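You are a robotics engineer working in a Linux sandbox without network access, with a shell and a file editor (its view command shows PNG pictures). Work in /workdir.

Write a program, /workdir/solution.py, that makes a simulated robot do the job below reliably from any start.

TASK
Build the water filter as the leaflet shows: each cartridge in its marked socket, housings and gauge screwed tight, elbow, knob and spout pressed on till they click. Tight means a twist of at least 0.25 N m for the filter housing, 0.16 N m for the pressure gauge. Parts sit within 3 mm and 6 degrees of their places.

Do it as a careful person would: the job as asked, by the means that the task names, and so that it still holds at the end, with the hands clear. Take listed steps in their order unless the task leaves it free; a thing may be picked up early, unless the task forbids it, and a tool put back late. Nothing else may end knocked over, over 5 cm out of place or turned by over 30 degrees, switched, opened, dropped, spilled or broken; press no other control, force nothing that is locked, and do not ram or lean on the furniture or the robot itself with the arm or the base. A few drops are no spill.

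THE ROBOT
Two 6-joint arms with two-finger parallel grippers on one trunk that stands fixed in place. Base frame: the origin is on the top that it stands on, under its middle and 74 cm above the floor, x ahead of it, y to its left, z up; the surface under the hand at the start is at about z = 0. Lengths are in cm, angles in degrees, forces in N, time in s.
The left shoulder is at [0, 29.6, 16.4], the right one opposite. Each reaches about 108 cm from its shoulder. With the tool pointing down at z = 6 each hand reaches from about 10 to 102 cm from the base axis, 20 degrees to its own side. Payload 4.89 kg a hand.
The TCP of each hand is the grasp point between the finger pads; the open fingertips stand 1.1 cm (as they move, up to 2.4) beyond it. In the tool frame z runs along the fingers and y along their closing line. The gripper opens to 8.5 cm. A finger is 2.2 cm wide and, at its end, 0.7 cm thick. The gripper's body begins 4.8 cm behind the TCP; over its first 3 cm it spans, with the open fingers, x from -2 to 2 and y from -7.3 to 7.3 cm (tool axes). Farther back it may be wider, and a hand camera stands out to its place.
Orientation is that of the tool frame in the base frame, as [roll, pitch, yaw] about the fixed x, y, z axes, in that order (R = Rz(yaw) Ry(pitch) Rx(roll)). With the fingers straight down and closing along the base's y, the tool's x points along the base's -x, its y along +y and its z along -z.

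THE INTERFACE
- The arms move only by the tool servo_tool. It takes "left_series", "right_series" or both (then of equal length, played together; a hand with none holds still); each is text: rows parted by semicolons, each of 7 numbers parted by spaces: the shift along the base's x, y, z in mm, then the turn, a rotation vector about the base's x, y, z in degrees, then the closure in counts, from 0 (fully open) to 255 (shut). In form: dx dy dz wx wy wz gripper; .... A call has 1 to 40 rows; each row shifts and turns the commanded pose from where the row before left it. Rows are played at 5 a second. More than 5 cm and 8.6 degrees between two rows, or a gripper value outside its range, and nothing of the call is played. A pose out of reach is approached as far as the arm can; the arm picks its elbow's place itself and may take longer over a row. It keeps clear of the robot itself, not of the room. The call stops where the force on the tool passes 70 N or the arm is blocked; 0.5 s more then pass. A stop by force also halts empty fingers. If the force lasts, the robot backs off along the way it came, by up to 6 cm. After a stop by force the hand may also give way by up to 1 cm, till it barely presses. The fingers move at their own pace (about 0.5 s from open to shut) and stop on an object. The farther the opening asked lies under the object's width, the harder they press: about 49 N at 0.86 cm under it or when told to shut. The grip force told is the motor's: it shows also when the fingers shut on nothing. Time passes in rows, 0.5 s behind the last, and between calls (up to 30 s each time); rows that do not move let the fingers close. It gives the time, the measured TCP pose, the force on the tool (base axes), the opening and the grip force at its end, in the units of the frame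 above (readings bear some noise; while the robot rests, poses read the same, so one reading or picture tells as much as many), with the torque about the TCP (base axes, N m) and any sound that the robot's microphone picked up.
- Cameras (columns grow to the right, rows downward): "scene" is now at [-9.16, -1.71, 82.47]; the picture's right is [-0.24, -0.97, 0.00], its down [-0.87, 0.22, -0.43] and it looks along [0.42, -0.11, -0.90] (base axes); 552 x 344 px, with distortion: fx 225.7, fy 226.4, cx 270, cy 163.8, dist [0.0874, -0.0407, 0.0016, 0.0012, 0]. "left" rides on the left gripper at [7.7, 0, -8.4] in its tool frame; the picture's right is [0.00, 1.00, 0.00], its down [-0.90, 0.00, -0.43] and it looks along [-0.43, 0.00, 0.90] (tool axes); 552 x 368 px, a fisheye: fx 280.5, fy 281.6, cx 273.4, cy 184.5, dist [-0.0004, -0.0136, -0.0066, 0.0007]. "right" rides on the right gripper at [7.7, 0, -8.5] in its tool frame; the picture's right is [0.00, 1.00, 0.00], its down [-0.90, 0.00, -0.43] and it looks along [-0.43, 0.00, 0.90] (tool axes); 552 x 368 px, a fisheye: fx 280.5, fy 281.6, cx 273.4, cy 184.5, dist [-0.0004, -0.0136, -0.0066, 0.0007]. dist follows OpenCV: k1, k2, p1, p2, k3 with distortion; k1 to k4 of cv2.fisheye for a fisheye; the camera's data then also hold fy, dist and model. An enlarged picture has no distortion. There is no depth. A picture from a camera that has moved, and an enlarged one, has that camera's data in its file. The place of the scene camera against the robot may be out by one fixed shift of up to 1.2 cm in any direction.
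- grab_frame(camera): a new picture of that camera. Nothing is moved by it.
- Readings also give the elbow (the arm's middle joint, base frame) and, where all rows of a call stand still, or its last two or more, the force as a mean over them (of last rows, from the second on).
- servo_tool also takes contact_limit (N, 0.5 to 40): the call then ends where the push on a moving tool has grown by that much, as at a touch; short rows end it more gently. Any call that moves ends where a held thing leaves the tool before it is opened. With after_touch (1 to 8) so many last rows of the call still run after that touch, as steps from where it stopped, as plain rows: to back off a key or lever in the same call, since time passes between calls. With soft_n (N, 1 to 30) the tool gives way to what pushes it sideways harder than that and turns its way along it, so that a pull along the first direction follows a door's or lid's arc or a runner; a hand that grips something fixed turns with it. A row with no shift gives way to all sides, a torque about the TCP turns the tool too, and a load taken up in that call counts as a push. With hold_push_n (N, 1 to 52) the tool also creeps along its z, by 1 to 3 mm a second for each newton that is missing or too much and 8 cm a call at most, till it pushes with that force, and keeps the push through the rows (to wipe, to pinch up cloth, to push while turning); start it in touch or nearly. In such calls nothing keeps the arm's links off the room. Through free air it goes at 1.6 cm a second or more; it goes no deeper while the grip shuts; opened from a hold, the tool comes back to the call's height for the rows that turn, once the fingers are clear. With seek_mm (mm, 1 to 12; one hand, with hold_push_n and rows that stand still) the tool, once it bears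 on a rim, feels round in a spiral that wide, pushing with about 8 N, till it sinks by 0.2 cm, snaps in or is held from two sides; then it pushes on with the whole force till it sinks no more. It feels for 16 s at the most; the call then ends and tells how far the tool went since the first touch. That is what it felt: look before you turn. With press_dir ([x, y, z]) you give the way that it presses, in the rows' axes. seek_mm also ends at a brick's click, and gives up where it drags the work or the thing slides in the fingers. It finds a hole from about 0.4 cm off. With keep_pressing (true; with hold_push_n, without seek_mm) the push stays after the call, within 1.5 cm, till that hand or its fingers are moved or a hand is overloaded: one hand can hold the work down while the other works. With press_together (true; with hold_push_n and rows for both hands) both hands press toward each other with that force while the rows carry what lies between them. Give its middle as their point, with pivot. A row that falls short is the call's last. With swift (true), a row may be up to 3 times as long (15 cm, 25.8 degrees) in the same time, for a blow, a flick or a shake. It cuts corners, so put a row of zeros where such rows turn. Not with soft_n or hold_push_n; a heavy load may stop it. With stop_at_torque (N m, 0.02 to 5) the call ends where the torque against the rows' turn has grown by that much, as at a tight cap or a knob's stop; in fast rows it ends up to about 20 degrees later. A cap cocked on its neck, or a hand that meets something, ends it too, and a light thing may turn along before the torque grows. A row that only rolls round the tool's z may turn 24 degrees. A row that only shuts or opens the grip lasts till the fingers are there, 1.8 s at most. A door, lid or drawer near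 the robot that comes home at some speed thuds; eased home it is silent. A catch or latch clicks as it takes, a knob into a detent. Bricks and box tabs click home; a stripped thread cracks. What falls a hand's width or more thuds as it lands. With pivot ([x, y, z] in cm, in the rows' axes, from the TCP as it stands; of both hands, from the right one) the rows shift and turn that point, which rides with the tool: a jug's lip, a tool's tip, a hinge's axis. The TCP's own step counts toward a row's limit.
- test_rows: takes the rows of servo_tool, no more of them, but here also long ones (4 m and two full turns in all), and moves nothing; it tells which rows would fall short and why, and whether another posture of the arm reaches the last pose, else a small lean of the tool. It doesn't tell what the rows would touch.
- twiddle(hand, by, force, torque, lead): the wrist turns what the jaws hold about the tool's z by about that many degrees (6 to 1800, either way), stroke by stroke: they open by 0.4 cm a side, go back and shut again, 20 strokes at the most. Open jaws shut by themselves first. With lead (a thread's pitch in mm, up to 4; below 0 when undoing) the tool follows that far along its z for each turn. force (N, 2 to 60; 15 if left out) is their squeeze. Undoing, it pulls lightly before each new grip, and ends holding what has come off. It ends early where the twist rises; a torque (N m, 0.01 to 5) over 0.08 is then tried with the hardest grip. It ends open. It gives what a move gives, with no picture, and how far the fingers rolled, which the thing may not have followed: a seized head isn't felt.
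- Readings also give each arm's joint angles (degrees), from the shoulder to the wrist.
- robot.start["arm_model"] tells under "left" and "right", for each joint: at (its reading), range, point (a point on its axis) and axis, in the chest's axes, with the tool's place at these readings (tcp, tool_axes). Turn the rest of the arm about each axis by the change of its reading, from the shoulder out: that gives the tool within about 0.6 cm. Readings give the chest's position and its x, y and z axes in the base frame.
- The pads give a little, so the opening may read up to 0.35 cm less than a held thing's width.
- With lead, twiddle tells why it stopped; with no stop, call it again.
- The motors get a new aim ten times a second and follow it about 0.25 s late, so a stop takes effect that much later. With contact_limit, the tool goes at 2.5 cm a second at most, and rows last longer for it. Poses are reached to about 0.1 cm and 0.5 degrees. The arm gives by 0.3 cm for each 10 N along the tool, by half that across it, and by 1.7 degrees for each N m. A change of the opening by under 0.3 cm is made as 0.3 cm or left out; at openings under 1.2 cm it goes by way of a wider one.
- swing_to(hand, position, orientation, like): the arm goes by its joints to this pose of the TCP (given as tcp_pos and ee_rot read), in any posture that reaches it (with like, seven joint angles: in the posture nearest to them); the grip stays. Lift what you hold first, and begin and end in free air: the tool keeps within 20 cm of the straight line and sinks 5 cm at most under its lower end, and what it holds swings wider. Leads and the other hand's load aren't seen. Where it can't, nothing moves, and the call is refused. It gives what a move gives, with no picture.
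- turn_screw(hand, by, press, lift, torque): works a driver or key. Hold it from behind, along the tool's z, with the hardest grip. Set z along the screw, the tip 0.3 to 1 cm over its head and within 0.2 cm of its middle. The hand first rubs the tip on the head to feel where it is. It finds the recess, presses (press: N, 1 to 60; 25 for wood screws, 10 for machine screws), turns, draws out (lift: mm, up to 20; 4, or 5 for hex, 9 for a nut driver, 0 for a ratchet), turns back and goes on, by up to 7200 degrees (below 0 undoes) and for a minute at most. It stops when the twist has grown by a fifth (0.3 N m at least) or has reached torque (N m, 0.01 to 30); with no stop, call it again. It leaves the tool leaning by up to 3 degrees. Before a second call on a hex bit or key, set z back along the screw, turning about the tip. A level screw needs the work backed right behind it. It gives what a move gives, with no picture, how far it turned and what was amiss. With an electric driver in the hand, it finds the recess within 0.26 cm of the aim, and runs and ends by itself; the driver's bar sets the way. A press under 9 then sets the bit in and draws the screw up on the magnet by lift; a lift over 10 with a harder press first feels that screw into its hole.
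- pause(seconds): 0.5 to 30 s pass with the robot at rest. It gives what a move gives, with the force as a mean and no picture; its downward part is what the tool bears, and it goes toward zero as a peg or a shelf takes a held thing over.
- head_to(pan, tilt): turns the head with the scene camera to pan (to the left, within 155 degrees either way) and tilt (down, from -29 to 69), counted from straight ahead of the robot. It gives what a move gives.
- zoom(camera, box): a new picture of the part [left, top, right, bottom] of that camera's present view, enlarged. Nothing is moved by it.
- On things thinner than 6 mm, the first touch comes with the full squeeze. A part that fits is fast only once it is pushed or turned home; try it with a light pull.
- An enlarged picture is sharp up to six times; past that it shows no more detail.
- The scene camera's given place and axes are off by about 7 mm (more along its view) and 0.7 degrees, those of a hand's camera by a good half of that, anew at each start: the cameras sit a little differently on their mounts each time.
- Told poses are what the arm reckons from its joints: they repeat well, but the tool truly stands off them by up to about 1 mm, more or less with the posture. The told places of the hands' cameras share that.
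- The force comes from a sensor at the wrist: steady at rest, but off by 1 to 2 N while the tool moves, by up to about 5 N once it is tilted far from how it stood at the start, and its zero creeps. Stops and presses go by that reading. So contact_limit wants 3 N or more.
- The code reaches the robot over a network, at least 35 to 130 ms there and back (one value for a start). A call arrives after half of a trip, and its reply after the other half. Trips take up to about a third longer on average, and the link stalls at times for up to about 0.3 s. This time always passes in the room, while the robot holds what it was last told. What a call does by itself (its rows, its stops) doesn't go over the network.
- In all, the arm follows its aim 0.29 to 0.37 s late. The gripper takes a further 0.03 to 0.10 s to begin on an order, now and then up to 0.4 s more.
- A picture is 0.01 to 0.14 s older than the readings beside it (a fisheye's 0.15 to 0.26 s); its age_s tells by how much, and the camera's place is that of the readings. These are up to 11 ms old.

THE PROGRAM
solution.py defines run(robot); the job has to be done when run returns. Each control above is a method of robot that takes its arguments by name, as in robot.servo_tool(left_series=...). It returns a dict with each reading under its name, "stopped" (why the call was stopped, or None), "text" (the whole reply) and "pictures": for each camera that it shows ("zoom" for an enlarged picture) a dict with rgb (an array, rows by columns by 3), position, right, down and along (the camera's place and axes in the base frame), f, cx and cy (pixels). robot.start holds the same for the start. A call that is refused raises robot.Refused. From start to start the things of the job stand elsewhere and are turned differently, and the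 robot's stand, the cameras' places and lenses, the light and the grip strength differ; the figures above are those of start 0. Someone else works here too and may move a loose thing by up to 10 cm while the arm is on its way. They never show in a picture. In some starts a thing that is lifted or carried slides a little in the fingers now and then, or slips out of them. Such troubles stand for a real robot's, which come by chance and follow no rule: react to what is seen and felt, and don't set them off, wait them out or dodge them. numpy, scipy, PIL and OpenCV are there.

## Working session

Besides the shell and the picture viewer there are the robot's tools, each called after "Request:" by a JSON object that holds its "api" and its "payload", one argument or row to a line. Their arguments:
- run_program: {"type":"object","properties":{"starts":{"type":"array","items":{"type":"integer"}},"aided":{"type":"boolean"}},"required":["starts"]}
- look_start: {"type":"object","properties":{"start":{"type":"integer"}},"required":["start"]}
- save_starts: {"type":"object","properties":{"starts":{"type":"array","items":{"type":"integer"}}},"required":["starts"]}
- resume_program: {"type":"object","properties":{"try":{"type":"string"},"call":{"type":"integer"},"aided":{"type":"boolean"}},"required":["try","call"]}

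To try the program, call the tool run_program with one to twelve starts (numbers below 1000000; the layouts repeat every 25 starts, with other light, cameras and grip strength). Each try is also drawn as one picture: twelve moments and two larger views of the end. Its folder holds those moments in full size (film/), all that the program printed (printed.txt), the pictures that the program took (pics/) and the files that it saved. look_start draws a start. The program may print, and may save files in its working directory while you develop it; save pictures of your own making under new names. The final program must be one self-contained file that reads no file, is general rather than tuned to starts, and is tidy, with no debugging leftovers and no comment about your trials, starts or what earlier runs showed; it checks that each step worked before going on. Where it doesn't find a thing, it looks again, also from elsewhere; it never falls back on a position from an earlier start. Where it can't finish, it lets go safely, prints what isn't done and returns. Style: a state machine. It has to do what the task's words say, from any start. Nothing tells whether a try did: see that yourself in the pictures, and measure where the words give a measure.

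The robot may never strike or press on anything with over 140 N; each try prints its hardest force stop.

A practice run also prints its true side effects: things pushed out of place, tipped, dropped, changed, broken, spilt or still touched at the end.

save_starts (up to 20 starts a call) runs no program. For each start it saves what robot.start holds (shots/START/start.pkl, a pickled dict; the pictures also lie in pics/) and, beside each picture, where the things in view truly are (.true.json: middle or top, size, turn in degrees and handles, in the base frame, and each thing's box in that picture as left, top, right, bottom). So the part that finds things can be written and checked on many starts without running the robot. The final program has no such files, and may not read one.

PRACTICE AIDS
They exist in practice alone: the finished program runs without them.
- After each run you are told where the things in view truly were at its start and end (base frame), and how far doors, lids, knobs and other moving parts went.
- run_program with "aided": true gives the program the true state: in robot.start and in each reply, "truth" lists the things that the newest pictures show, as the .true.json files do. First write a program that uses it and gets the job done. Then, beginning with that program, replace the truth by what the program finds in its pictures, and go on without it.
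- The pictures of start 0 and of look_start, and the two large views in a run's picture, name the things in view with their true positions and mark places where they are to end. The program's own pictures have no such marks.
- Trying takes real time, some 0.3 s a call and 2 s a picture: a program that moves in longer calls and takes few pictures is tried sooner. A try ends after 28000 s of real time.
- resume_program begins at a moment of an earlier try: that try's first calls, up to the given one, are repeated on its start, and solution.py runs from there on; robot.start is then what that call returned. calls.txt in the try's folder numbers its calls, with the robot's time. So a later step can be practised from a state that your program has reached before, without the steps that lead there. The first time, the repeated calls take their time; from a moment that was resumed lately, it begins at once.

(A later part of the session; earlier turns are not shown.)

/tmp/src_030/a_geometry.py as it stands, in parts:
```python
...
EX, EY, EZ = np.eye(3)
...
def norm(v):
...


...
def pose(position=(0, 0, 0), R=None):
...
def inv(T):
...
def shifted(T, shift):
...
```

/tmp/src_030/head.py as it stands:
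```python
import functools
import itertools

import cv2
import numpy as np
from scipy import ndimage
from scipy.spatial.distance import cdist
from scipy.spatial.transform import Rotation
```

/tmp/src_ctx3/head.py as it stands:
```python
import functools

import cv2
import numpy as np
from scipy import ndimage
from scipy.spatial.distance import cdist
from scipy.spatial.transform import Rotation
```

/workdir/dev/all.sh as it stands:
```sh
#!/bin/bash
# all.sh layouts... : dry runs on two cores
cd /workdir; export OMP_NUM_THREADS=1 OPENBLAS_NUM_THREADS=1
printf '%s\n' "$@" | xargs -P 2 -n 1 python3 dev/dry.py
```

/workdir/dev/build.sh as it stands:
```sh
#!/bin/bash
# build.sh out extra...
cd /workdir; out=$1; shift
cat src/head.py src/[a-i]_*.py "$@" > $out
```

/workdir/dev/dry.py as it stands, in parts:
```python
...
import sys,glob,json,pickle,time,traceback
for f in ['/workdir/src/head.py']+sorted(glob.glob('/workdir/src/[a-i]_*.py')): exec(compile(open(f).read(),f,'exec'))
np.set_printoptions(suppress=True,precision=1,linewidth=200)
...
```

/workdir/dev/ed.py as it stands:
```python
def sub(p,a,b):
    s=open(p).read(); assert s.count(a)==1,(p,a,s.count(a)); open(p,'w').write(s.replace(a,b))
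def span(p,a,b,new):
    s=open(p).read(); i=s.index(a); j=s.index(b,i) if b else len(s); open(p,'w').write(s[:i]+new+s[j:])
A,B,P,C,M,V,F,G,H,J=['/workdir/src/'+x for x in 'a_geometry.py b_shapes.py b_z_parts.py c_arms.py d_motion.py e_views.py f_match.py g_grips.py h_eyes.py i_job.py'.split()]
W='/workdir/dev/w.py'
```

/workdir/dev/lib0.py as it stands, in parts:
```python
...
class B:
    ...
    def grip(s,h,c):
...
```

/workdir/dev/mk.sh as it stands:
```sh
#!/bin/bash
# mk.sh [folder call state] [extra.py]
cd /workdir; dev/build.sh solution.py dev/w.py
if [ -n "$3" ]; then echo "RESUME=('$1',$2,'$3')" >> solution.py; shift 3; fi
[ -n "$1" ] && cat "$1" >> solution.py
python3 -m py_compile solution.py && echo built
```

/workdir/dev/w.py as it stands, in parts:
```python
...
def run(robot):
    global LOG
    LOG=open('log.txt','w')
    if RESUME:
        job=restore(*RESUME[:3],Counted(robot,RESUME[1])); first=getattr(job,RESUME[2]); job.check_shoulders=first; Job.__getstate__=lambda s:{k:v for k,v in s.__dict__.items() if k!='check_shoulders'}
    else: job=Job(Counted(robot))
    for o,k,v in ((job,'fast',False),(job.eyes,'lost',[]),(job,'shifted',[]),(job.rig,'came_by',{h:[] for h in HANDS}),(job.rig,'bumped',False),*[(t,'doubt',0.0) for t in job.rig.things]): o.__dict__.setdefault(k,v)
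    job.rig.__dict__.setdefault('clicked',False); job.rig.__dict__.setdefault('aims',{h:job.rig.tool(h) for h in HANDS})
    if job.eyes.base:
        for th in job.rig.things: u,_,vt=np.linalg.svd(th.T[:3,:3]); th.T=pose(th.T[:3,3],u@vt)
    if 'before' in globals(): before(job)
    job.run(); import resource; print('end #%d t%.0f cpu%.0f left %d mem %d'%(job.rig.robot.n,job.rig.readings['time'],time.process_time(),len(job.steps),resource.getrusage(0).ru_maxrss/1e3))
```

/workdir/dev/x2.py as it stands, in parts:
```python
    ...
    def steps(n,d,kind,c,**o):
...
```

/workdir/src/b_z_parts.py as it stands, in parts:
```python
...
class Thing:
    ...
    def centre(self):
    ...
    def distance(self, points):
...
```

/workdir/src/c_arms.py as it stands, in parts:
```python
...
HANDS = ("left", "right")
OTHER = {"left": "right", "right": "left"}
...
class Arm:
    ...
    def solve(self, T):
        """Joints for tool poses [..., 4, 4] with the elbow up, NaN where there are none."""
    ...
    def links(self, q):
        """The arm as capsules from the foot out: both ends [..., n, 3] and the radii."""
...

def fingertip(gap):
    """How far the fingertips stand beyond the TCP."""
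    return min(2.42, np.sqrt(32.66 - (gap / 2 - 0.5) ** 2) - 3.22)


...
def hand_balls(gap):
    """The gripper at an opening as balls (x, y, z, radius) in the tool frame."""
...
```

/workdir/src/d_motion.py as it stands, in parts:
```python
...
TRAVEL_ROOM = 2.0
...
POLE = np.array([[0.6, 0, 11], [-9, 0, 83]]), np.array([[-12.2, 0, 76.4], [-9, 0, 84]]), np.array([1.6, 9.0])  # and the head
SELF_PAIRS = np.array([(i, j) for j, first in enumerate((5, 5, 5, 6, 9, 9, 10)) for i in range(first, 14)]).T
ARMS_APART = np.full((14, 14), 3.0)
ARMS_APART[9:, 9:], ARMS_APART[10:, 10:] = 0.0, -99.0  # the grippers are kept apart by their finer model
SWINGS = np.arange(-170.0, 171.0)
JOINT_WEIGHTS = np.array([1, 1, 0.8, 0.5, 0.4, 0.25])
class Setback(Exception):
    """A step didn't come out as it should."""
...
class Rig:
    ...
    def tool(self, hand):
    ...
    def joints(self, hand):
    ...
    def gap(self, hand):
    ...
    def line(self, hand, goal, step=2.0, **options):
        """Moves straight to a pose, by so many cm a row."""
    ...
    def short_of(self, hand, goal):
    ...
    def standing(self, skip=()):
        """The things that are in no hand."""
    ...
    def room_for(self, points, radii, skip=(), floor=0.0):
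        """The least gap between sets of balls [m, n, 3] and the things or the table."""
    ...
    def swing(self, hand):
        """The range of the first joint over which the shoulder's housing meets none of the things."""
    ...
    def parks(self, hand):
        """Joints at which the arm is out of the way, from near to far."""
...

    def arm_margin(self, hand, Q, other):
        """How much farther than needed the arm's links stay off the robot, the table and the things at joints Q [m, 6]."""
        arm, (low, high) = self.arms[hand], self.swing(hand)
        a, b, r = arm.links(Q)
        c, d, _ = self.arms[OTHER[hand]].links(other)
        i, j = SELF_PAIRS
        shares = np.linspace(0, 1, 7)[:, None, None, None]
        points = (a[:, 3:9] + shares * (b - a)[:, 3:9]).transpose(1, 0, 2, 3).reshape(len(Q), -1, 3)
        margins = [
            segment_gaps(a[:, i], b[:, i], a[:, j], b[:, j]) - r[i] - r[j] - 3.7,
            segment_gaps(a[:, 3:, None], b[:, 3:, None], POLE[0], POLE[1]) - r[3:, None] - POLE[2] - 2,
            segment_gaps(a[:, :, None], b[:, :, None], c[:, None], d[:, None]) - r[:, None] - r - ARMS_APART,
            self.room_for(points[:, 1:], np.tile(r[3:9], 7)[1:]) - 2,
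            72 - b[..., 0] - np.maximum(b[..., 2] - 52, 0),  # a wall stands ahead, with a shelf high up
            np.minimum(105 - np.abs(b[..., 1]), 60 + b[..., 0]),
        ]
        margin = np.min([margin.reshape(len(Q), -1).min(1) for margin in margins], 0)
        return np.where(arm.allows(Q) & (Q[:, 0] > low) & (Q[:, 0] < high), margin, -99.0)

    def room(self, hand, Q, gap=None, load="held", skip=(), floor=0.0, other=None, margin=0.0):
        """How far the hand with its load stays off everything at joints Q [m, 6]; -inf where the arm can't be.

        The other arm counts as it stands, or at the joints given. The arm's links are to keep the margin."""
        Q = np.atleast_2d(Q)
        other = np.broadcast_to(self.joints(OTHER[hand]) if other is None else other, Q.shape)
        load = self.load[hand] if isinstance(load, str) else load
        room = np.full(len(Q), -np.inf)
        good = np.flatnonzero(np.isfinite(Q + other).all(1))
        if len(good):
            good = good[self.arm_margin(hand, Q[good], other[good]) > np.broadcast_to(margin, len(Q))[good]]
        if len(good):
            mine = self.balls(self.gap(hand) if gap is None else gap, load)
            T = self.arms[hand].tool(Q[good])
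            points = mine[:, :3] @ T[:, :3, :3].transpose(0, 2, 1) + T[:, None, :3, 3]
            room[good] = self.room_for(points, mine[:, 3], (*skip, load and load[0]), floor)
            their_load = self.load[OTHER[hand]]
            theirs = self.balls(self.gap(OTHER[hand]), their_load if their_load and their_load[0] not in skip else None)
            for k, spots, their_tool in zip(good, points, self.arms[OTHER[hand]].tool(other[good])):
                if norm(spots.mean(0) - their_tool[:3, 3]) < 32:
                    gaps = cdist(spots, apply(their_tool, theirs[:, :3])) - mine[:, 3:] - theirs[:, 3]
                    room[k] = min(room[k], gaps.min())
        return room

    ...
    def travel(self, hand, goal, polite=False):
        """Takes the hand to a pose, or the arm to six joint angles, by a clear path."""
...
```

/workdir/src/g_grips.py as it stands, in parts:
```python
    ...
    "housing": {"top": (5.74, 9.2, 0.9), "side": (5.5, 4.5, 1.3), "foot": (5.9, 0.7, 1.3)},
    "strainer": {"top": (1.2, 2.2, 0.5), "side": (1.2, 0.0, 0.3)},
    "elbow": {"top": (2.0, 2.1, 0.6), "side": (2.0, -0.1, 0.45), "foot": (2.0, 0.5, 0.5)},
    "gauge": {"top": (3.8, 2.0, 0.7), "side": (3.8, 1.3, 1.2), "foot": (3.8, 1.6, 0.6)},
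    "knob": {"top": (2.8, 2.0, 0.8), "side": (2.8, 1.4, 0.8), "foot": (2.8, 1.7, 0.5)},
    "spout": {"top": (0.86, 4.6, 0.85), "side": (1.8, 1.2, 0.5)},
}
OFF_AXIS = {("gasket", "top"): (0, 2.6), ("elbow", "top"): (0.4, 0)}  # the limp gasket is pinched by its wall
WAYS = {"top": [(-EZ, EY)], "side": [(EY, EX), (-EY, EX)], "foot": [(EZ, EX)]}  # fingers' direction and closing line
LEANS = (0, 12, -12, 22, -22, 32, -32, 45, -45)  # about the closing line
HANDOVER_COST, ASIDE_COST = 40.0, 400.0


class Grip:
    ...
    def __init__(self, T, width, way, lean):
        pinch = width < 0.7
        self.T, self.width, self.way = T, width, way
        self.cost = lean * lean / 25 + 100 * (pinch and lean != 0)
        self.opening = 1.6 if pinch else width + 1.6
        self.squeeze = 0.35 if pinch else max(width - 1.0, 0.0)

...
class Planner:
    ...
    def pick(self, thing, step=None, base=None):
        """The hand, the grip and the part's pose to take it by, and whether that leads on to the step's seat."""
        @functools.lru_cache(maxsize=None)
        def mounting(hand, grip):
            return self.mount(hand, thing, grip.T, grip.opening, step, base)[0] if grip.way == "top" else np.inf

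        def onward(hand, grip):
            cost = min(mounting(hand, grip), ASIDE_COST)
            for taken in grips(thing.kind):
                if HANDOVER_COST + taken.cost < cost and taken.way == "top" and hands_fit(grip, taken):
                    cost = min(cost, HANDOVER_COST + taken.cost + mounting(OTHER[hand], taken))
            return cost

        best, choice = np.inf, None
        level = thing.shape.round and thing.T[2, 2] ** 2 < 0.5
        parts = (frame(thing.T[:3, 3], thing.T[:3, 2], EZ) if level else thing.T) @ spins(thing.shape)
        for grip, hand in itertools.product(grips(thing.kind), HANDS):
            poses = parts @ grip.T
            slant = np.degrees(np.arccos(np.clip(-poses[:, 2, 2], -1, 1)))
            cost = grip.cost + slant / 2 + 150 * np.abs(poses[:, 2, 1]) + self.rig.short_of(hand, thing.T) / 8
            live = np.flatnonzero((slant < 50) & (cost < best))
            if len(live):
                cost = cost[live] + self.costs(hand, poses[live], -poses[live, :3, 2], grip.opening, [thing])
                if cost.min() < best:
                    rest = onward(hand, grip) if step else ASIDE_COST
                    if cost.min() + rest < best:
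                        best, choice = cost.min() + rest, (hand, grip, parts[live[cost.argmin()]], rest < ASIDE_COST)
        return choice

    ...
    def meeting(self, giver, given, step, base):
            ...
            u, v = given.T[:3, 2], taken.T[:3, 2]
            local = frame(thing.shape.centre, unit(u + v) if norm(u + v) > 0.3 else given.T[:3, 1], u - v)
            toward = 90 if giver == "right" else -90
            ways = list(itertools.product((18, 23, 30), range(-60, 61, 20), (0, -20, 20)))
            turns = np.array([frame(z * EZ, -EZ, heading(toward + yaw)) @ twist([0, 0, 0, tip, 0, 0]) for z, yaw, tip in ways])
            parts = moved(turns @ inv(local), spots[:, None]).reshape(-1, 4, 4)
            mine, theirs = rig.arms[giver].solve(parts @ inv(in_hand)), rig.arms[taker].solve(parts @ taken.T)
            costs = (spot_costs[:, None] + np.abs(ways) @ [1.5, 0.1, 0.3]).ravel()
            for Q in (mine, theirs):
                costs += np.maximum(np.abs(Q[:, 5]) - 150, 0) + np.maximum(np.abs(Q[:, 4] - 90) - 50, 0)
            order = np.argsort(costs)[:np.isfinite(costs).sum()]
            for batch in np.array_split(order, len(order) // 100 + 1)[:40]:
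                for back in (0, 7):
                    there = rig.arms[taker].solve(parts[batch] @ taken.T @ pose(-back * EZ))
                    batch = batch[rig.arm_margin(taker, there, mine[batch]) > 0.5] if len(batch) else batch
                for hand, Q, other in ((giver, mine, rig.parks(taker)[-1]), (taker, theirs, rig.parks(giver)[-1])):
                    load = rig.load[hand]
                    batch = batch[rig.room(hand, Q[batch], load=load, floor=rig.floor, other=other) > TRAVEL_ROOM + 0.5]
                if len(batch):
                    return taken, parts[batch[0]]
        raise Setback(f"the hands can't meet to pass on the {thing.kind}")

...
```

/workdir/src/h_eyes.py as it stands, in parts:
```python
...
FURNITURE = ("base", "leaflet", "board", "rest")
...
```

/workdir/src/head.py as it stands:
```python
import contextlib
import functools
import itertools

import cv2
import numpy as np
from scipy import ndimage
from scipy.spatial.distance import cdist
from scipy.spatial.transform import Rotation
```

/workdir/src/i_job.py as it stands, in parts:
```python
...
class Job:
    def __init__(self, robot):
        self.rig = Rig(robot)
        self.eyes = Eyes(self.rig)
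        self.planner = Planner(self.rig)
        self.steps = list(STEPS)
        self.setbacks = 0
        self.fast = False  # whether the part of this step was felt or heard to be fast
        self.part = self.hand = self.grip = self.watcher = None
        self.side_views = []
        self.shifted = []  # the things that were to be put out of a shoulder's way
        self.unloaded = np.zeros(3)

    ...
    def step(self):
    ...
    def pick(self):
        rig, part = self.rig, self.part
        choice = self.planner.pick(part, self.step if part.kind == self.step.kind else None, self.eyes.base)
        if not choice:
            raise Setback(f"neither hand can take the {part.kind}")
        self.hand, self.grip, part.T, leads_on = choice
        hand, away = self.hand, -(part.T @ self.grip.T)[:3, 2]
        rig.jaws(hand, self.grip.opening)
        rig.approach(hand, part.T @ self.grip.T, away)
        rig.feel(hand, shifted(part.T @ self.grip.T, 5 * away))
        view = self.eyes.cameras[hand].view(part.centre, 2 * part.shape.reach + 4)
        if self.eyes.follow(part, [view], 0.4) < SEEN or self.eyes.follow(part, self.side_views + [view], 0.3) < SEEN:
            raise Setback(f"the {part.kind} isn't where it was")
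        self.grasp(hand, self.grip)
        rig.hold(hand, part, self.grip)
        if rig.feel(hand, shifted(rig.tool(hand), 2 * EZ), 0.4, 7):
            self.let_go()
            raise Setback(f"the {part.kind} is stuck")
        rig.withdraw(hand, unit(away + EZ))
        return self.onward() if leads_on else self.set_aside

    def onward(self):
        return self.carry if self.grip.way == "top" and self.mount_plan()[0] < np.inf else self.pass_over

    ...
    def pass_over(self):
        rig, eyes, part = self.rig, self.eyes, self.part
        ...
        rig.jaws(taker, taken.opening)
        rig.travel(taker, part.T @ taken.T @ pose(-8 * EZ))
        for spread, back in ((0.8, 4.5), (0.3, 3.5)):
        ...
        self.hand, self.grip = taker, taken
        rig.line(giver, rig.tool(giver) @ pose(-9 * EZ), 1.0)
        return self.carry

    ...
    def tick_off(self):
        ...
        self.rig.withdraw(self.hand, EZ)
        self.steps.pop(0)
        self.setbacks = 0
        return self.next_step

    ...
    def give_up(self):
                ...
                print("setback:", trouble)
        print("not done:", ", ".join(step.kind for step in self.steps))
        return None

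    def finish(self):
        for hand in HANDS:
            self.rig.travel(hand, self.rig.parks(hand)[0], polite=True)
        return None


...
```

```bash
cd /workdir; sed -n 290,320p src/d_motion.py; cat src/h_eyes.py
```

```text
    def make_way(self, hand, Q, farther=0, berth=0.0, stay=False):
        """Parks the other arm as far out as it takes for this one to stand at all the joints Q, or if within a berth.

        If the other arm is hemmed in, this one lets it out, unless it has to stay."""
        other, Q = OTHER[hand], np.atleast_2d(Q)
        Q = Q[np.isfinite(Q).all(1)]
        if self.load[other] or not len(Q):
            return

        def ease_with(joints):
            joints = np.broadcast_to(joints, Q.shape)
            return np.minimum([self.arm_margin(hand, Q, joints), self.room(hand, Q, other=joints, margin=-99)], TRAVEL_ROOM)

        parks, now = self.parks(other), self.joints(other)
        (a, b, r), (c, d, _) = self.arms[hand].links(Q), self.arms[other].links(now)
        near = (segment_gaps(a[:, :, None], b[:, :, None], c[3:], d[3:]) - r[:, None] - r[3:]).min() < berth
        wanted = ease_with(parks[-1]) - 0.01
        if farther or (berth and near and np.abs(now - parks).max(1).min() > 1) or (ease_with(now) < wanted).any():
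            park = next(park for park in parks[farther:] if (ease_with(park) >= wanted).all())
            with contextlib.suppress(NoWay):
                return self.travel(other, park, polite=True)
            if not stay:
                self.travel(hand, self.parks(hand)[0], polite=True)
                self.travel(other, park, polite=True)

    def travel(self, hand, goal, polite=False):
        """Takes the hand to a pose, or the arm to six joint angles, by a clear path."""
        target = goal if goal.ndim == 2 else self.arms[hand].tool(goal)
        joints = self.arms[hand].solve(target)
        if not self.room(hand, joints, other=self.aside(hand))[0] > 0:
            raise NoWay(f"the {hand} hand has no room where it is to go")


# ----------------------------------------------------------------------------
# Looking: where the cameras go, and what is learnt from their views
# ----------------------------------------------------------------------------
KIT = {"base": 1, "leaflet": 1, "board": 1, "rest": 1, "gasket": 3, "housing": 3, "mineral": 1, "carbon": 1,
       "sediment": 1, "gauge": 1, "knob": 1, "elbow": 1, "spout": 1, "strainer": 1}  # the most striking first
TALL = ("housing", "mineral", "carbon", "sediment")
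FURNITURE = ("base", "leaflet", "board", "rest")
TABLE = np.mgrid[-12:73:0.5, -82:82.5:0.5].reshape(2, -1).T
BACK = TABLE[(TABLE[:, 0] > 50) & (np.abs(TABLE[:, 1]) < 40)]
STATIONS = [(52, 62), (28, 62), (4, 62), (4, 38), (28, 38), (52, 38), (52, 13), (28, 13), (4, 13)]
LOOK_BACK = np.array([0.0, 16.0, 76.0, 34.0, 90.0, 0.0])  # joints at which a hand's camera sees its own arm's foot
UNSEEN_FLOOR = 27.0  # the hands stay this high till the leaflet is found
GLIMPSED, SEEN = 0.3, 0.5  # the least likeness of a thing from afar, and from close by


def around(point, radius):
    return TABLE[np.linalg.norm(TABLE - point[:2], axis=1) < radius]


def all_round(slant):
    return [sight_line(azimuth, slant) for azimuth in range(0, 360, 30)]


class Eyes:
    def __init__(self, rig):
        self.rig = rig
        self.cameras = {hand: HandCamera(rig, hand) for hand in HANDS}
        self.head = HeadCamera(rig, "scene")
        self.base = None
        self.mounted = []
        self.lost = []  # where things were last known that have gone from there

    # --- taking views ---
    def station(self, point, distance, wanted, hands=HANDS, yaw=None, skip=(), others=None):
        """Takes a free hand to where it sees a point from about a wanted side. Gives its camera, or None."""
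        rig, options = self.rig, []
        for hand in (hand for hand in hands if not rig.load[hand]):
            for share in (1, 0.8, 1.25, 0.65):
                found = self.cameras[hand].vantage(point, share * distance, wanted, yaw, skip, others)
                if found:
                    options.append((found[0] + 50 * abs(share - 1) + 12 * hands.index(hand), hand, found[1]))
                    if found[0] < 25:
                        break
            if options and min(option[0] for option in options) < 15:
                break
        for _, hand, joints in sorted(options, key=lambda option: option[0])[:2]:
            try:
                if others is None:
                    self.clear_sight(OTHER[hand], (rig.arms[hand].tool(joints) @ self.cameras[hand].place)[:3, 3], point)
                rig.travel(hand, joints, polite=others is not None)
                return self.cameras[hand]
            except NoWay:
                continue
        return None

    def clear_sight(self, hand, eye, point):
        """Parks an arm that holds nothing, if it is in the line of sight."""
        rig = self.rig
        for k, joints in enumerate([] if rig.load[hand] else [rig.joints(hand), *rig.parks(hand)]):
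            a, b, r = rig.arms[hand].links(joints)
            if (segment_gaps(eye, point, a, b) - r)[3:].min() > 6:
                if k:
                    rig.travel(hand, joints, polite=True)
                break

    def look(self, point, size, distance, wanted, hands=None, yaw=None, skip=()):
        """A list with one view of a point, or with none where no camera gets to see it."""
        hands = hands or (HANDS if point[1] > 0 else HANDS[::-1])
        camera = self.station(point, distance, wanted, hands, yaw, skip)
        return [camera.view(point, size)] if camera else []

    def expect(self, views, without=()):
        for view in views:
            view.expect([thing for thing in self.rig.things if thing not in without])

    # --- the first looks ---
    def check_shoulder(self, hand):
        """Finds the tall things within the sweep of an arm's shoulder, without turning that."""
        rig, camera = self.rig, self.cameras[hand]
        foot = rig.arms[hand].root * rig.arms[hand].mirror * [1, 1, 0]
        with contextlib.suppress(NoWay):
            rig.travel(hand, LOOK_BACK + rig.joints(hand) * np.eye(6)[0], polite=True)
        self.head.face(foot)
        ahead = yaw_of(rig.tool(hand)[:3, 3] - foot)
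        from_the_front = [camera.view(foot + 15 * heading(ahead + side) + 4 * EZ, 40) for side in (-65, 65)]
        for views, doubt in ((from_the_front, 1.0), ([self.head.view(foot * [0.5, 0.8, 0], 56)], 2.5)):
            def confirm(thing):
                thing.doubt = doubt
                return self.follow(thing, [views[0].closer(thing)], 1.0) > (GLIMPSED + SEEN) / 2

            views[0].camera.learn_table(views)
            for kind in TALL:
                self.discover(kind, views, around(foot, 27), 1, 0.25, confirm)

    def overview(self, wanted=-EZ):
        """Views of all the table from high up, and of the leaflet behind it."""
        rig, views = self.rig, []
        for hand, side in (("left", 1), ("right", -1)):
            rig.travel(OTHER[hand], rig.parks(OTHER[hand])[1], polite=True)
            for x, y in STATIONS:
                views += self.look(np.array([x, side * y, 0.0]), 48, 50, wanted, (hand, OTHER[hand]))
            views += self.look(np.array([60, side * 10, 8.0]), 80, 55, sight_line(0, 40), (hand,), yaw=180)
        for camera in self.cameras.values():
            camera.learn_table([view for view in views if view.camera is camera])
        return views

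    def discover(self, kind, views, spots, count, least, confirm=None, tumbled=False):
        """Adds up to so many things of a kind that show in the views and are confirmed. Gives them with their likeness."""
        things, found = self.rig.things, []
        self.expect(views)
        for score, T in find(kind, views, spots, self.rig.standing(), count, tumbled):
            thing, skin = Thing(kind, T), apply(T, SHAPES[kind].skin)
            if score > least and len(found) < count and all((other.distance(skin) < -0.3).mean() < 0.1 for other in things):
                things.append(thing)
                if confirm and not confirm(thing):
                    things.remove(thing)
                else:
                    found.append((score, thing))
        return found

    def calibrate(self, hand, base, overview):
        """Finds how a hand's camera sits on its mount, from views of the base. Gives the base's likeness in them."""
        camera = self.cameras[hand]
        away = -90 if hand == "left" else 90
        views = [view for view in overview if view.camera is camera]
        for azimuth, slant, distance, yaw in ((0, 0, 40, 0), (0, 0, 24, 180), (away, 36, 30, away + 180),
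                                              (away + 120, 36, 30, away + 300), (away - 120, 36, 30, away + 60)):
            views += self.look(base.centre, 30, distance, sight_line(azimuth, slant), (hand,), yaw, [base])
        self.expect(views, [base])
        views = [view for view in views if view.share(base) > 0.4]
        tracked = [(view, *track(base.shape, base.T, [view], [1.2, 1.2, 0.8, 1, 1, 2])) for view in views]
        tracked = [(view, T) for view, score, T in tracked if score > GLIMPSED]
        if len(tracked) < 3:
            return 0.0
        views, starts = map(list, zip(*tracked))
        base.T = fit(base.shape, base.T, views, [9, 9, 0.02, 0.05, 0.05, 9], 0.2, calibrate=True, starts=starts)
        return sharp_likeness(base.shape, base.T, views)

    # --- loose parts ---
    def follow(self, thing, views, spread=0.6):
        """Sets the pose of a thing at rest by the views, if they show it about where it was. Gives its likeness."""
        shape, others = thing.shape, self.rig.standing([thing])
        self.expect(views, [thing])
        turn = np.degrees(spread / shape.reach)
        score, T = track(shape, thing.T, views, [spread, spread, 0.3, 0.4 * turn, 0.4 * turn, turn])
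        flat = fit(shape, rested(thing.kind, T, others), views, [1, 1, 0.03, 0.5, 0.5, 9], 0.3)
        flat_score = sharp_likeness(shape, flat, views)
        if max(score, flat_score) > SEEN:
            thing.T = flat if flat_score > 0.75 * score else T
        return max(score, flat_score)

    def examine(self, thing, hands=None):
        """Close views of a thing from the side, if they bear out that it is there."""
        views = self.look(thing.centre, 2 * thing.shape.reach + 6, 24, all_round(36), hands, skip=[thing])
        if not views or self.follow(thing, views, 0.6 + thing.doubt / 2) < SEEN:
            return []
        thing.doubt = 0.0
        return views

    # --- things that have gone ---
    def missing(self):
        kinds = [thing.kind for thing in self.rig.things]
        return {kind: count - kinds.count(kind) for kind, count in KIT.items() if kinds.count(kind) < count}

    def forget(self, thing):
        self.lost.append(thing.centre * [1, 1, 0])
        for things in (self.rig.things, self.mounted):
            if thing in things:
                things.remove(thing)

    def take_stock(self, views):
        """Forgets the loose things that should be in plain view but don't show."""
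        for thing in self.rig.standing([self.base, *self.mounted]):
            near = showing(views, thing.centre, 0.0)
            self.expect(near, [thing])
            plain = [view for view in near if view.share(thing) > 0.8 and thing.kind != "leaflet"]
            if plain and likeness(thing.shape, thing.T[None], plain, 0.4)[0] < 0.2:
                self.forget(thing)

    def sweeps(self):
        """Ever wider looks for what has gone: the views of each, and the spots to search in them."""
        for point in self.lost:
            yield self.look(point, 40, 40, -EZ), around(point, 20)
        for point in self.lost:
            views = [view for side in (0, 120, 240) for view in self.look(point, 46, 40, sight_line(side, 36))]
            yield views, around(point, 28)
        for wanted in (-EZ, all_round(36)):
            yield self.overview(wanted), TABLE

    # --- parts in a hand ---
    def weigh_up(self, hand, views, spread):
        """Sets how the held part sits in a hand by the views. Gives its likeness."""
        rig = self.rig
        thing, in_hand = rig.load[hand]
        self.expect(views, [thing])
        turn = min(np.degrees(spread / thing.shape.reach), 10)
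        score, in_hand = track(thing.shape, in_hand, views, [spread, 0.15, spread, 2, turn, turn], hand)
        if score > GLIMPSED:
            rig.load[hand], thing.T = (thing, in_hand), rig.tool(hand) @ in_hand
        return score

    # --- the base and what is on it ---
    def seating(self, part, views):
        """The likeness of a mounted part in the views, and by what shift it is out of its place."""
        self.expect(views, [part])
        score, T = track(part.shape, part.T, views, [0.08, 0.08, 0.5, 3, 3, 1])
        return score, difference(part.T, T)[0]

    def move_base(self, T):
        change = T @ inv(self.base.T)
        for thing in self.mounted:
            thing.T = change @ thing.T
        self.base.T = T

    def anchor(self, views, spread):
        """Sets the base's pose by the views, then each view's place by the base. Gives the base's likeness."""
        base = self.base
        self.expect(views, [base])
        score, T = track(base.shape, base.T, views, [spread, spread, 0, 0, 0, 3 * spread])
        if score > GLIMPSED:
            self.move_base(T)
            for view in views:
                view.carrier = T @ inv(fit(base.shape, T, [view], [0.15, 0.15, 0.1, 0.3, 0.3, 0.3], 0.25)) @ view.carrier
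        return score

    def refind_base(self):
        """Looks for the base where it was and round there, from one side after another. Tells whether it shows."""
        base = self.base
        for wanted in (-EZ, sight_line(0, 36), sight_line(120, 36), sight_line(240, 36)):
            views = self.look(base.centre, 52, 44, wanted, skip=[base, *self.mounted])
            if views and self.anchor(views, 0.9) > SEEN:
                return True
            self.expect(views, [base, *self.mounted])
            for _, T in find("base", views, around(base.centre, 14), [], 1):
                former = base.T
                self.move_base(T)
                if angle_between(former[:3, 0], T[:3, 0]) < 60 and self.anchor(views, 0.9) > GLIMPSED + 0.1:
                    return True
                self.move_base(former)
        return False
```

```bash
cd /workdir; cat > /tmp/e1.py <<'EOF'
exec(open('/workdir/dev/ed.py').read())
sub(M,'''SELF_PAIRS = np.array([(i, j) for j, first in enumerate((5, 5, 5, 6, 9, 9, 10)) for i in range(first, 14)]).T
ARMS_APART = np.full((14, 14), 3.0)
ARMS_APART[9:, 9:], ARMS_APART[10:, 10:] = 0.0, -99.0  # the grippers are kept apart by their finer model
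''','''SELF_PAIRS = np.array([(i, j) for j, first in enumerate((5, 5, 5, 6, 9, 9, 10)) for i in range(first, 14 if j > 2 else 10)]).T
ARMS_APART = np.full((14, 14), 3.0)
ARMS_APART[9:, 9:] = 0.0
ARMS_APART[10:, 10:] = ARMS_APART[10:, :3] = -99.0  # these go by the gripper's finer model
FEET_APART = np.array([3.1, 2.2, 3.2, 3.1, 2.2, 2.2])  # from the gripper to the first links of its arm and of the other
''')
sub(M,'''    def arm_margin(self, hand, Q, other):
        """How much farther than needed the arm's links stay off the robot, the table and the things at joints Q [m, 6]."""
        arm, (low, high) = self.arms[hand], self.swing(hand)
        a, b, r = arm.links(Q)
        c, d, _ = self.arms[OTHER[hand]].links(other)
''','''    def feet_margin(self, hand, Q, gap, starts, ends, radii):
        """How much farther than needed the gripper stays off the first links of both arms."""
        T, balls = self.arms[hand].tool(Q), hand_balls(round(self.gap(hand) if gap is None else gap, 1))
        margin = point_gaps((T @ [0, 0, -8, 1])[:, None, :3], starts, ends) - radii - FEET_APART - 13
        near = margin.min(1) < 3
        points = balls[:, :3] @ T[near, :3, :3].transpose(0, 2, 1) + T[near, None, :3, 3]
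        gaps = point_gaps(points[:, :, None], starts[near, None], ends[near, None]) - balls[:, 3:]
        margin[near] = gaps.min(1) - radii - FEET_APART
        return margin

    def arm_margin(self, hand, Q, other, gap=None):
        """How much farther than needed the arm's links stay off the robot, the table and the things at joints Q [m, 6]."""
        arm, (low, high) = self.arms[hand], self.swing(hand)
        a, b, r = arm.links(Q)
        c, d, _ = self.arms[OTHER[hand]].links(other)
''')
sub(M,'''            self.room_for(points[:, 1:], np.tile(r[3:9], 7)[1:]) - 2,
''','''            self.feet_margin(hand, Q, gap, np.hstack([a[:, :3], c[:, :3]]), np.hstack([b[:, :3], d[:, :3]]), np.tile(r[:3], 2)),
            self.room_for(points[:, 1:], np.tile(r[3:9], 7)[1:]) - 2,
''')
sub(M,"self.arm_margin(hand, Q[good], other[good]) >","self.arm_margin(hand, Q[good], other[good], gap) >")
sub(C,'''def fingertip(gap):''','''def point_gaps(points, a, b):
    """Least distances from points to segments; the arguments broadcast."""
    u, w = b - a, points - a
    return np.linalg.norm(w - u * np.clip((u * w).sum(-1) / (u * u).sum(-1), 0, 1)[..., None], axis=-1)


def fingertip(gap):''')
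EOF
python3 /tmp/e1.py; grep -n "arm_margin" src/*.py; cat src/e_views.py | sed -n 95,186p
```

```text
src/d_motion.py:198:    def arm_margin(self, hand, Q, other, gap=None):
src/d_motion.py:228:            good = good[self.arm_margin(hand, Q[good], other[good], gap) > np.broadcast_to(margin, len(Q))[good]]
src/d_motion.py:247:        pinch = min(self.arm_margin(hand, start[None], self.joints(OTHER[hand])[None])[0] - 0.3, 0)
src/d_motion.py:314:            return np.minimum([self.arm_margin(hand, Q, joints), self.room(hand, Q, other=joints, margin=-99)], TRAVEL_ROOM)
src/g_grips.py:187:                    batch = batch[rig.arm_margin(taker, there, mine[batch]) > 0.5] if len(batch) else batch
                good &= rig.room(hand, Q[batch], floor=rig.floor, other=other) > TRAVEL_ROOM + 0.5
            if good.any():
                return cost[batch][good.argmax()], Q[batch][good.argmax()]
        return None


class View:
    """A picture without distortion, and how the robot stood when it was taken."""

    def __init__(self, picture, camera):
        rig = camera.rig
        self.camera, self.rgb = camera, picture["rgb"]
        self.f, self.middle = picture["f"], np.array([picture["cx"], picture["cy"]])
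        self.tools = {hand: rig.tool(hand) for hand in HANDS}
        self.gaps = {hand: rig.gap(hand) for hand in HANDS}
        self.links = {hand: rig.arms[hand].links(rig.joints(hand)) for hand in HANDS}
        self.carrier = camera.carrier()
        self.told = inv(self.carrier) @ camera_pose(picture)

    def closer(self, thing):
        """A close view of a thing from the same place, while the robot still stands so."""
        view = self.camera.view(thing.centre, 2 * thing.shape.reach + 4)
        view.carrier = self.carrier
        return view

    @property
    def T(self):
        return self.carrier @ self.camera.error @ self.told

    def logs(self):
        """The smoothed logarithm of the picture, in units of LOG_STEP."""
        return (cv2.GaussianBlur(np.log(self.rgb.astype(np.float32) + 20), (0, 0), 1.0) / LOG_STEP).astype(np.uint16)

    def colours(self):
        """The look of every other pixel, as in MATERIALS but not yet set against the table."""
        red, green, blue = cv2.GaussianBlur(self.logs * LOG_STEP, (0, 0), 1.2).transpose(2, 0, 1)
        busy = cv2.blur((self.edge_distance.min(0) == 0).astype(np.float32), (11, 11))
        return cv2.resize(np.dstack([(red + green + blue) / 3, red - green, blue - green, busy]), None, fx=0.5, fy=0.5)

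    def edge_distance(self):
        """For eight directions, how many pixels away the nearest edge of that direction is."""
        dx, dy = (cv2.Sobel(self.logs * LOG_STEP, -1, *order) / 8 for order in ((1, 0), (0, 1)))
        strength = np.hypot(dx, dy)
        level = 4000 * np.clip(2.2 * np.median(strength.max(2)), 0.012, 0.02)
        edges = cv2.Canny(*[(4000 * d).astype(np.int16) for d in (dx, dy)], level, 1.6 * level, L2gradient=True) > 0
        dx, dy = (np.take_along_axis(d, strength.argmax(2)[..., None], 2)[..., 0] for d in (dx, dy))
        direction = np.arctan2(dx, -dy) * 8 / np.pi
        free = [~(edges & (np.abs((direction - k + 4) % 8 - 4) < 1.1)) for k in range(8)]
        return np.array([cv2.distanceTransform(f.astype(np.uint8), cv2.DIST_L2, 3).clip(0, 255) for f in free], np.uint8)

    def pixels(self, local):
        """Where points in the camera's frame show."""
        return local[..., :2] / np.maximum(local[..., 2:], 0.5) * self.f + self.middle

    def rays(self, pixels):
        return unit(np.column_stack([(pixels - self.middle) / self.f, np.ones(len(pixels))])) @ self.T[:3, :3].T

    def expect(self, things):
        """Works out how far the camera sees in each direction before it meets the robot or one of these things."""
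        eye, self.range = self.T[:3, 3], np.full((self.rgb.shape[0] // 4, self.rgb.shape[1] // 4), 999.0)
        rays = self.rays(np.mgrid[:self.range.shape[1], :self.range.shape[0]].T.reshape(-1, 2) * 4 + 1.5)
        depth = self.range.reshape(-1)
        solids = [(thing.shape, thing.T) for thing in (STAND, *things)]
        capsules = list(zip(*POLE))
        for hand in HANDS:
            solids.append((hand_shape(round(self.gaps[hand], 1)), self.tools[hand]))
            capsules += list(zip(*self.links[hand]))[:7 if hand == self.camera.name else 11]
        for a, b, radius in capsules:
            for centre in np.linspace(a, b, int(2 * norm(b - a) / radius) + 2) - eye:
                ahead = rays @ centre
                covered = (ahead > 0) & (centre @ centre - ahead ** 2 < (1.2 * radius + 0.4) ** 2)
                depth[covered] = np.minimum(depth[covered], norm(centre) - radius)
        for shape, T in solids:
            centre = apply(T, shape.centre) - eye
            near = np.flatnonzero(centre @ centre - np.maximum(rays @ centre, 0) ** 2 < shape.reach ** 2)
            if len(near):
                depth[near] = np.minimum(depth[near], shape.cast(apply(inv(T), eye), rays[near] @ T[:3, :3])[0])
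        self.range = np.pad(ndimage.minimum_filter(self.range, 3)[1:-1, 1:-1], 1)

    def shows(self, local):
        """The pixels (row, column) of points in the camera's frame, and whether they are in plain view."""
        u = self.pixels(local) + 0.5
        row, column = (u[..., k].clip(0, 4 * self.range.shape[1 - k] - 1).astype(int) for k in (1, 0))
        far = np.sqrt((local * local).sum(-1))
        return row, column, (far < self.range[row >> 2, column >> 2] + 0.9) & (local[..., 2] > 2)

    def share(self, thing):
        """How much of a thing is in plain view."""
        return self.shows(apply(inv(self.T) @ thing.T, thing.shape.skin))[2].mean()
```

```bash
cd /workdir; cat > /tmp/e2.py <<'EOF'
exec(open('/workdir/dev/ed.py').read())
sub('/workdir/src/head.py','import contextlib\n','import collections\nimport contextlib\n')
sub(G,'''    "strainer": {"top": (1.2, 2.2, 0.5), "side": (1.2, 0.0, 0.3)},
    "elbow": {"top": (2.0, 2.1, 0.6), "side": (2.0, -0.1, 0.45), "foot": (2.0, 0.5, 0.5)},
''','''    "strainer": {"top": (1.2, 2.2, 0.5), "side": (1.2, 0.0, 0.3), "ends": (2.6, 1.3, 0.3)},
    "elbow": {"top": (2.0, 2.1, 0.6), "side": (2.0, -0.1, 0.45), "foot": (2.0, 0.5, 0.5), "ends": (3.0, 1.5, 0.45),
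              "arm": (1.5, 2.1, 0.4)},
''')
sub(G,'''    "spout": {"top": (0.86, 4.6, 0.85), "side": (1.8, 1.2, 0.5)},
}
OFF_AXIS = {("gasket", "top"): (0, 2.6), ("elbow", "top"): (0.4, 0)}  # the limp gasket is pinched by its wall
WAYS = {"top": [(-EZ, EY)], "side": [(EY, EX), (-EY, EX)], "foot": [(EZ, EX)]}  # fingers' direction and closing line
''','''    "spout": {"top": (0.86, 4.6, 0.85), "side": (1.8, 1.2, 0.5), "neck": (0.86, 5.4, 0.3)},
}
OFF_AXIS = {("gasket", "top"): (0, 2.6), ("elbow", "top"): (0.4, 0), ("elbow", "arm"): (2.2, 0)}
WAYS = {"top": [(-EZ, EY)], "foot": [(EZ, EX)],  # the fingers' direction and their closing line
        **dict.fromkeys(("side", "neck"), [(EY, EX), (-EY, EX)]), **dict.fromkeys(("ends", "arm"), [(EY, EZ), (-EY, EZ)])}
''')
sub(G,'''        pinch = width < 0.7
''','''        pinch = width < 0.7  # the limp gasket is pinched by its wall
''')
sub(G,'''        self.cost = lean * lean / 25 + 100 * (pinch and lean != 0)
''','''        self.cost = lean * lean / 25 + 100 * (pinch and lean != 0) + 60 * (way == "neck")
''')
sub(G,'''        self.rig = rig

    def costs(''','''        self.rig = rig
        self.tried = collections.Counter()  # how often each hand has tried each grip in this step

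    def costs(''')
sub(G,'''            cost = grip.cost + slant / 2 + 150 * np.abs(poses[:, 2, 1]) + self.rig.short_of(hand, thing.T) / 8
''','''            cost = grip.cost + slant / 2 + 150 * np.abs(poses[:, 2, 1]) + self.rig.short_of(hand, thing.T) / 8
            cost += 10 * self.tried[hand, grip] ** 2
''')
sub(G,'''            for Q in (mine, theirs):
''','''            costs += 2 * rig.random.random(len(costs))
            for Q in (mine, theirs):
''')
sub(G,'''                for back in (0, 7):
                    there = rig.arms[taker].solve(parts[batch] @ taken.T @ pose(-back * EZ))
                    batch = batch[rig.arm_margin(taker, there, mine[batch]) > 0.5] if len(batch) else batch
                for hand, Q, other in ((giver, mine, rig.parks(taker)[-1]), (taker, theirs, rig.parks(giver)[-1])):
                    load = rig.load[hand]
                    batch = batch[rig.room(hand, Q[batch], load=load, floor=rig.floor, other=other) > TRAVEL_ROOM + 0.5]
''','''                for (hand, held), back in itertools.product(((giver, inv(in_hand)), (taker, taken.T)), (0, STANDOFF)):
                    Q = rig.arms[hand].solve(parts[batch] @ held @ pose(-back * EZ))
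                    room = rig.room(hand, Q, floor=rig.floor, other=rig.parks(OTHER[hand])[-1])
                    batch, Q = batch[room > TRAVEL_ROOM + 0.5], Q[room > TRAVEL_ROOM + 0.5]
                    if len(batch):
                        batch = batch[rig.arm_margin(hand, Q, (theirs if hand == giver else mine)[batch]) > 1.0]
''')
sub(G,'HANDOVER_COST, ASIDE_COST = 40.0, 400.0\n','HANDOVER_COST, ASIDE_COST = 40.0, 400.0\nSTANDOFF = 8.0  # how far back each hand stands before and after a handover\n')
sub(J,'rig.travel(taker, part.T @ taken.T @ pose(-8 * EZ))','rig.travel(taker, part.T @ taken.T @ pose(-STANDOFF * EZ))')
sub(J,'rig.line(giver, rig.tool(giver) @ pose(-9 * EZ), 1.0)','rig.line(giver, rig.tool(giver) @ pose(-STANDOFF * EZ), 1.0)')
sub(J,'''        if not choice:
            raise Setback(f"neither hand can take the {part.kind}")
        self.hand, self.grip, part.T, leads_on = choice
''','''        if not choice:
            return self.make_room
        self.hand, self.grip, part.T, leads_on = choice
        self.planner.tried[self.hand, self.grip] += 1
''')
sub(J,'''    def onward(self):''','''    def make_room(self):
        """Turns to the loose part that is nearest to one that can't be taken, to get it out of the way."""
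        rig, part = self.rig, self.part
        others = [thing for thing in rig.standing([part, *self.eyes.mounted, *self.shifted]) if thing.kind not in FURNITURE]
        for thing in sorted(others, key=lambda thing: thing.distance(part.centre[None])[0]):
            if thing.distance(part.centre[None])[0] < 12 and self.planner.pick(thing):
                self.part = thing
                self.shifted.append(thing)
                return self.locate
        raise Setback(f"neither hand can take the {part.kind}")

    def onward(self):''')
sub(J,"# the things that were to be put out of a shoulder's way","# the things that were to be put out of the way")
sub(J,'''        self.steps.pop(0)
''','''        self.steps.pop(0)
        self.planner.tried.clear()
''')
sub(J,'''        print("not done:", ", ".join(step.kind for step in self.steps))
        return None

    def finish(self):
        for hand in HANDS:
            self.rig.travel(hand, self.rig.parks(hand)[0], polite=True)
        return None
''','''        print("not done:", ", ".join(step.kind for step in self.steps) or "parking the arms")
        return None

    def finish(self):
        """Parks the arms."""
        for hand in sorted(HANDS, key=lambda hand: self.rig.joints(hand)[0]):
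            for park in self.rig.parks(hand):
                with contextlib.suppress(NoWay):
                    self.rig.travel(hand, park, polite=True)
                    break
        return None
''')
sub(W,"(job,'shifted',[]),","(job,'shifted',[]),(job.planner,'tried',collections.Counter()),")
EOF
python3 /tmp/e2.py; export OMP_NUM_THREADS=1 OPENBLAS_NUM_THREADS=1; timeout 570 dev/all.sh 9 24 3 23 14 18 0 6 17
```

```text
9 OK t1325 cpu47 lack ['board'] elb Re0 ASIDE  
24 OK t1298 cpu56 lack ['board'] str Rt0 nowatch elb Ls0 Rt22 nowatch  
3 OK t1332 cpu53 lack [] elb Le12 ASIDE  
23 OK t1269 cpu49 lack ['board', 'strainer'] gas Lt0 ASIDE elb Le0 ASIDE  
18 OK t1280 cpu95 lack ['board'] spo Rs0 Lt12 nowatch  
14 OK t1381 cpu105 lack ['board'] kno Lt0 nowatch spo Rs0 Lt12 nowatch  
6 OK t1204 cpu38 lack ['board', 'knob', 'strainer'] elb La12 ASIDE  
0 OK t1335 cpu48 lack [] elb La12 ASIDE  
17 OK t1249 cpu54 lack ['strainer'] gas Rt51 elb Le0 ASIDE elb Ls0 Rt22 nowatch  
```

```bash
cd /workdir; dev/mk.sh; rm -rf /tmp/src_034; cp -r src /tmp/src_034; df -h /workdir | tail -1; du -sh runs
```

```text
built
/dev/vda        252G  3.6G   78G   5% /
2.1G	runs
```

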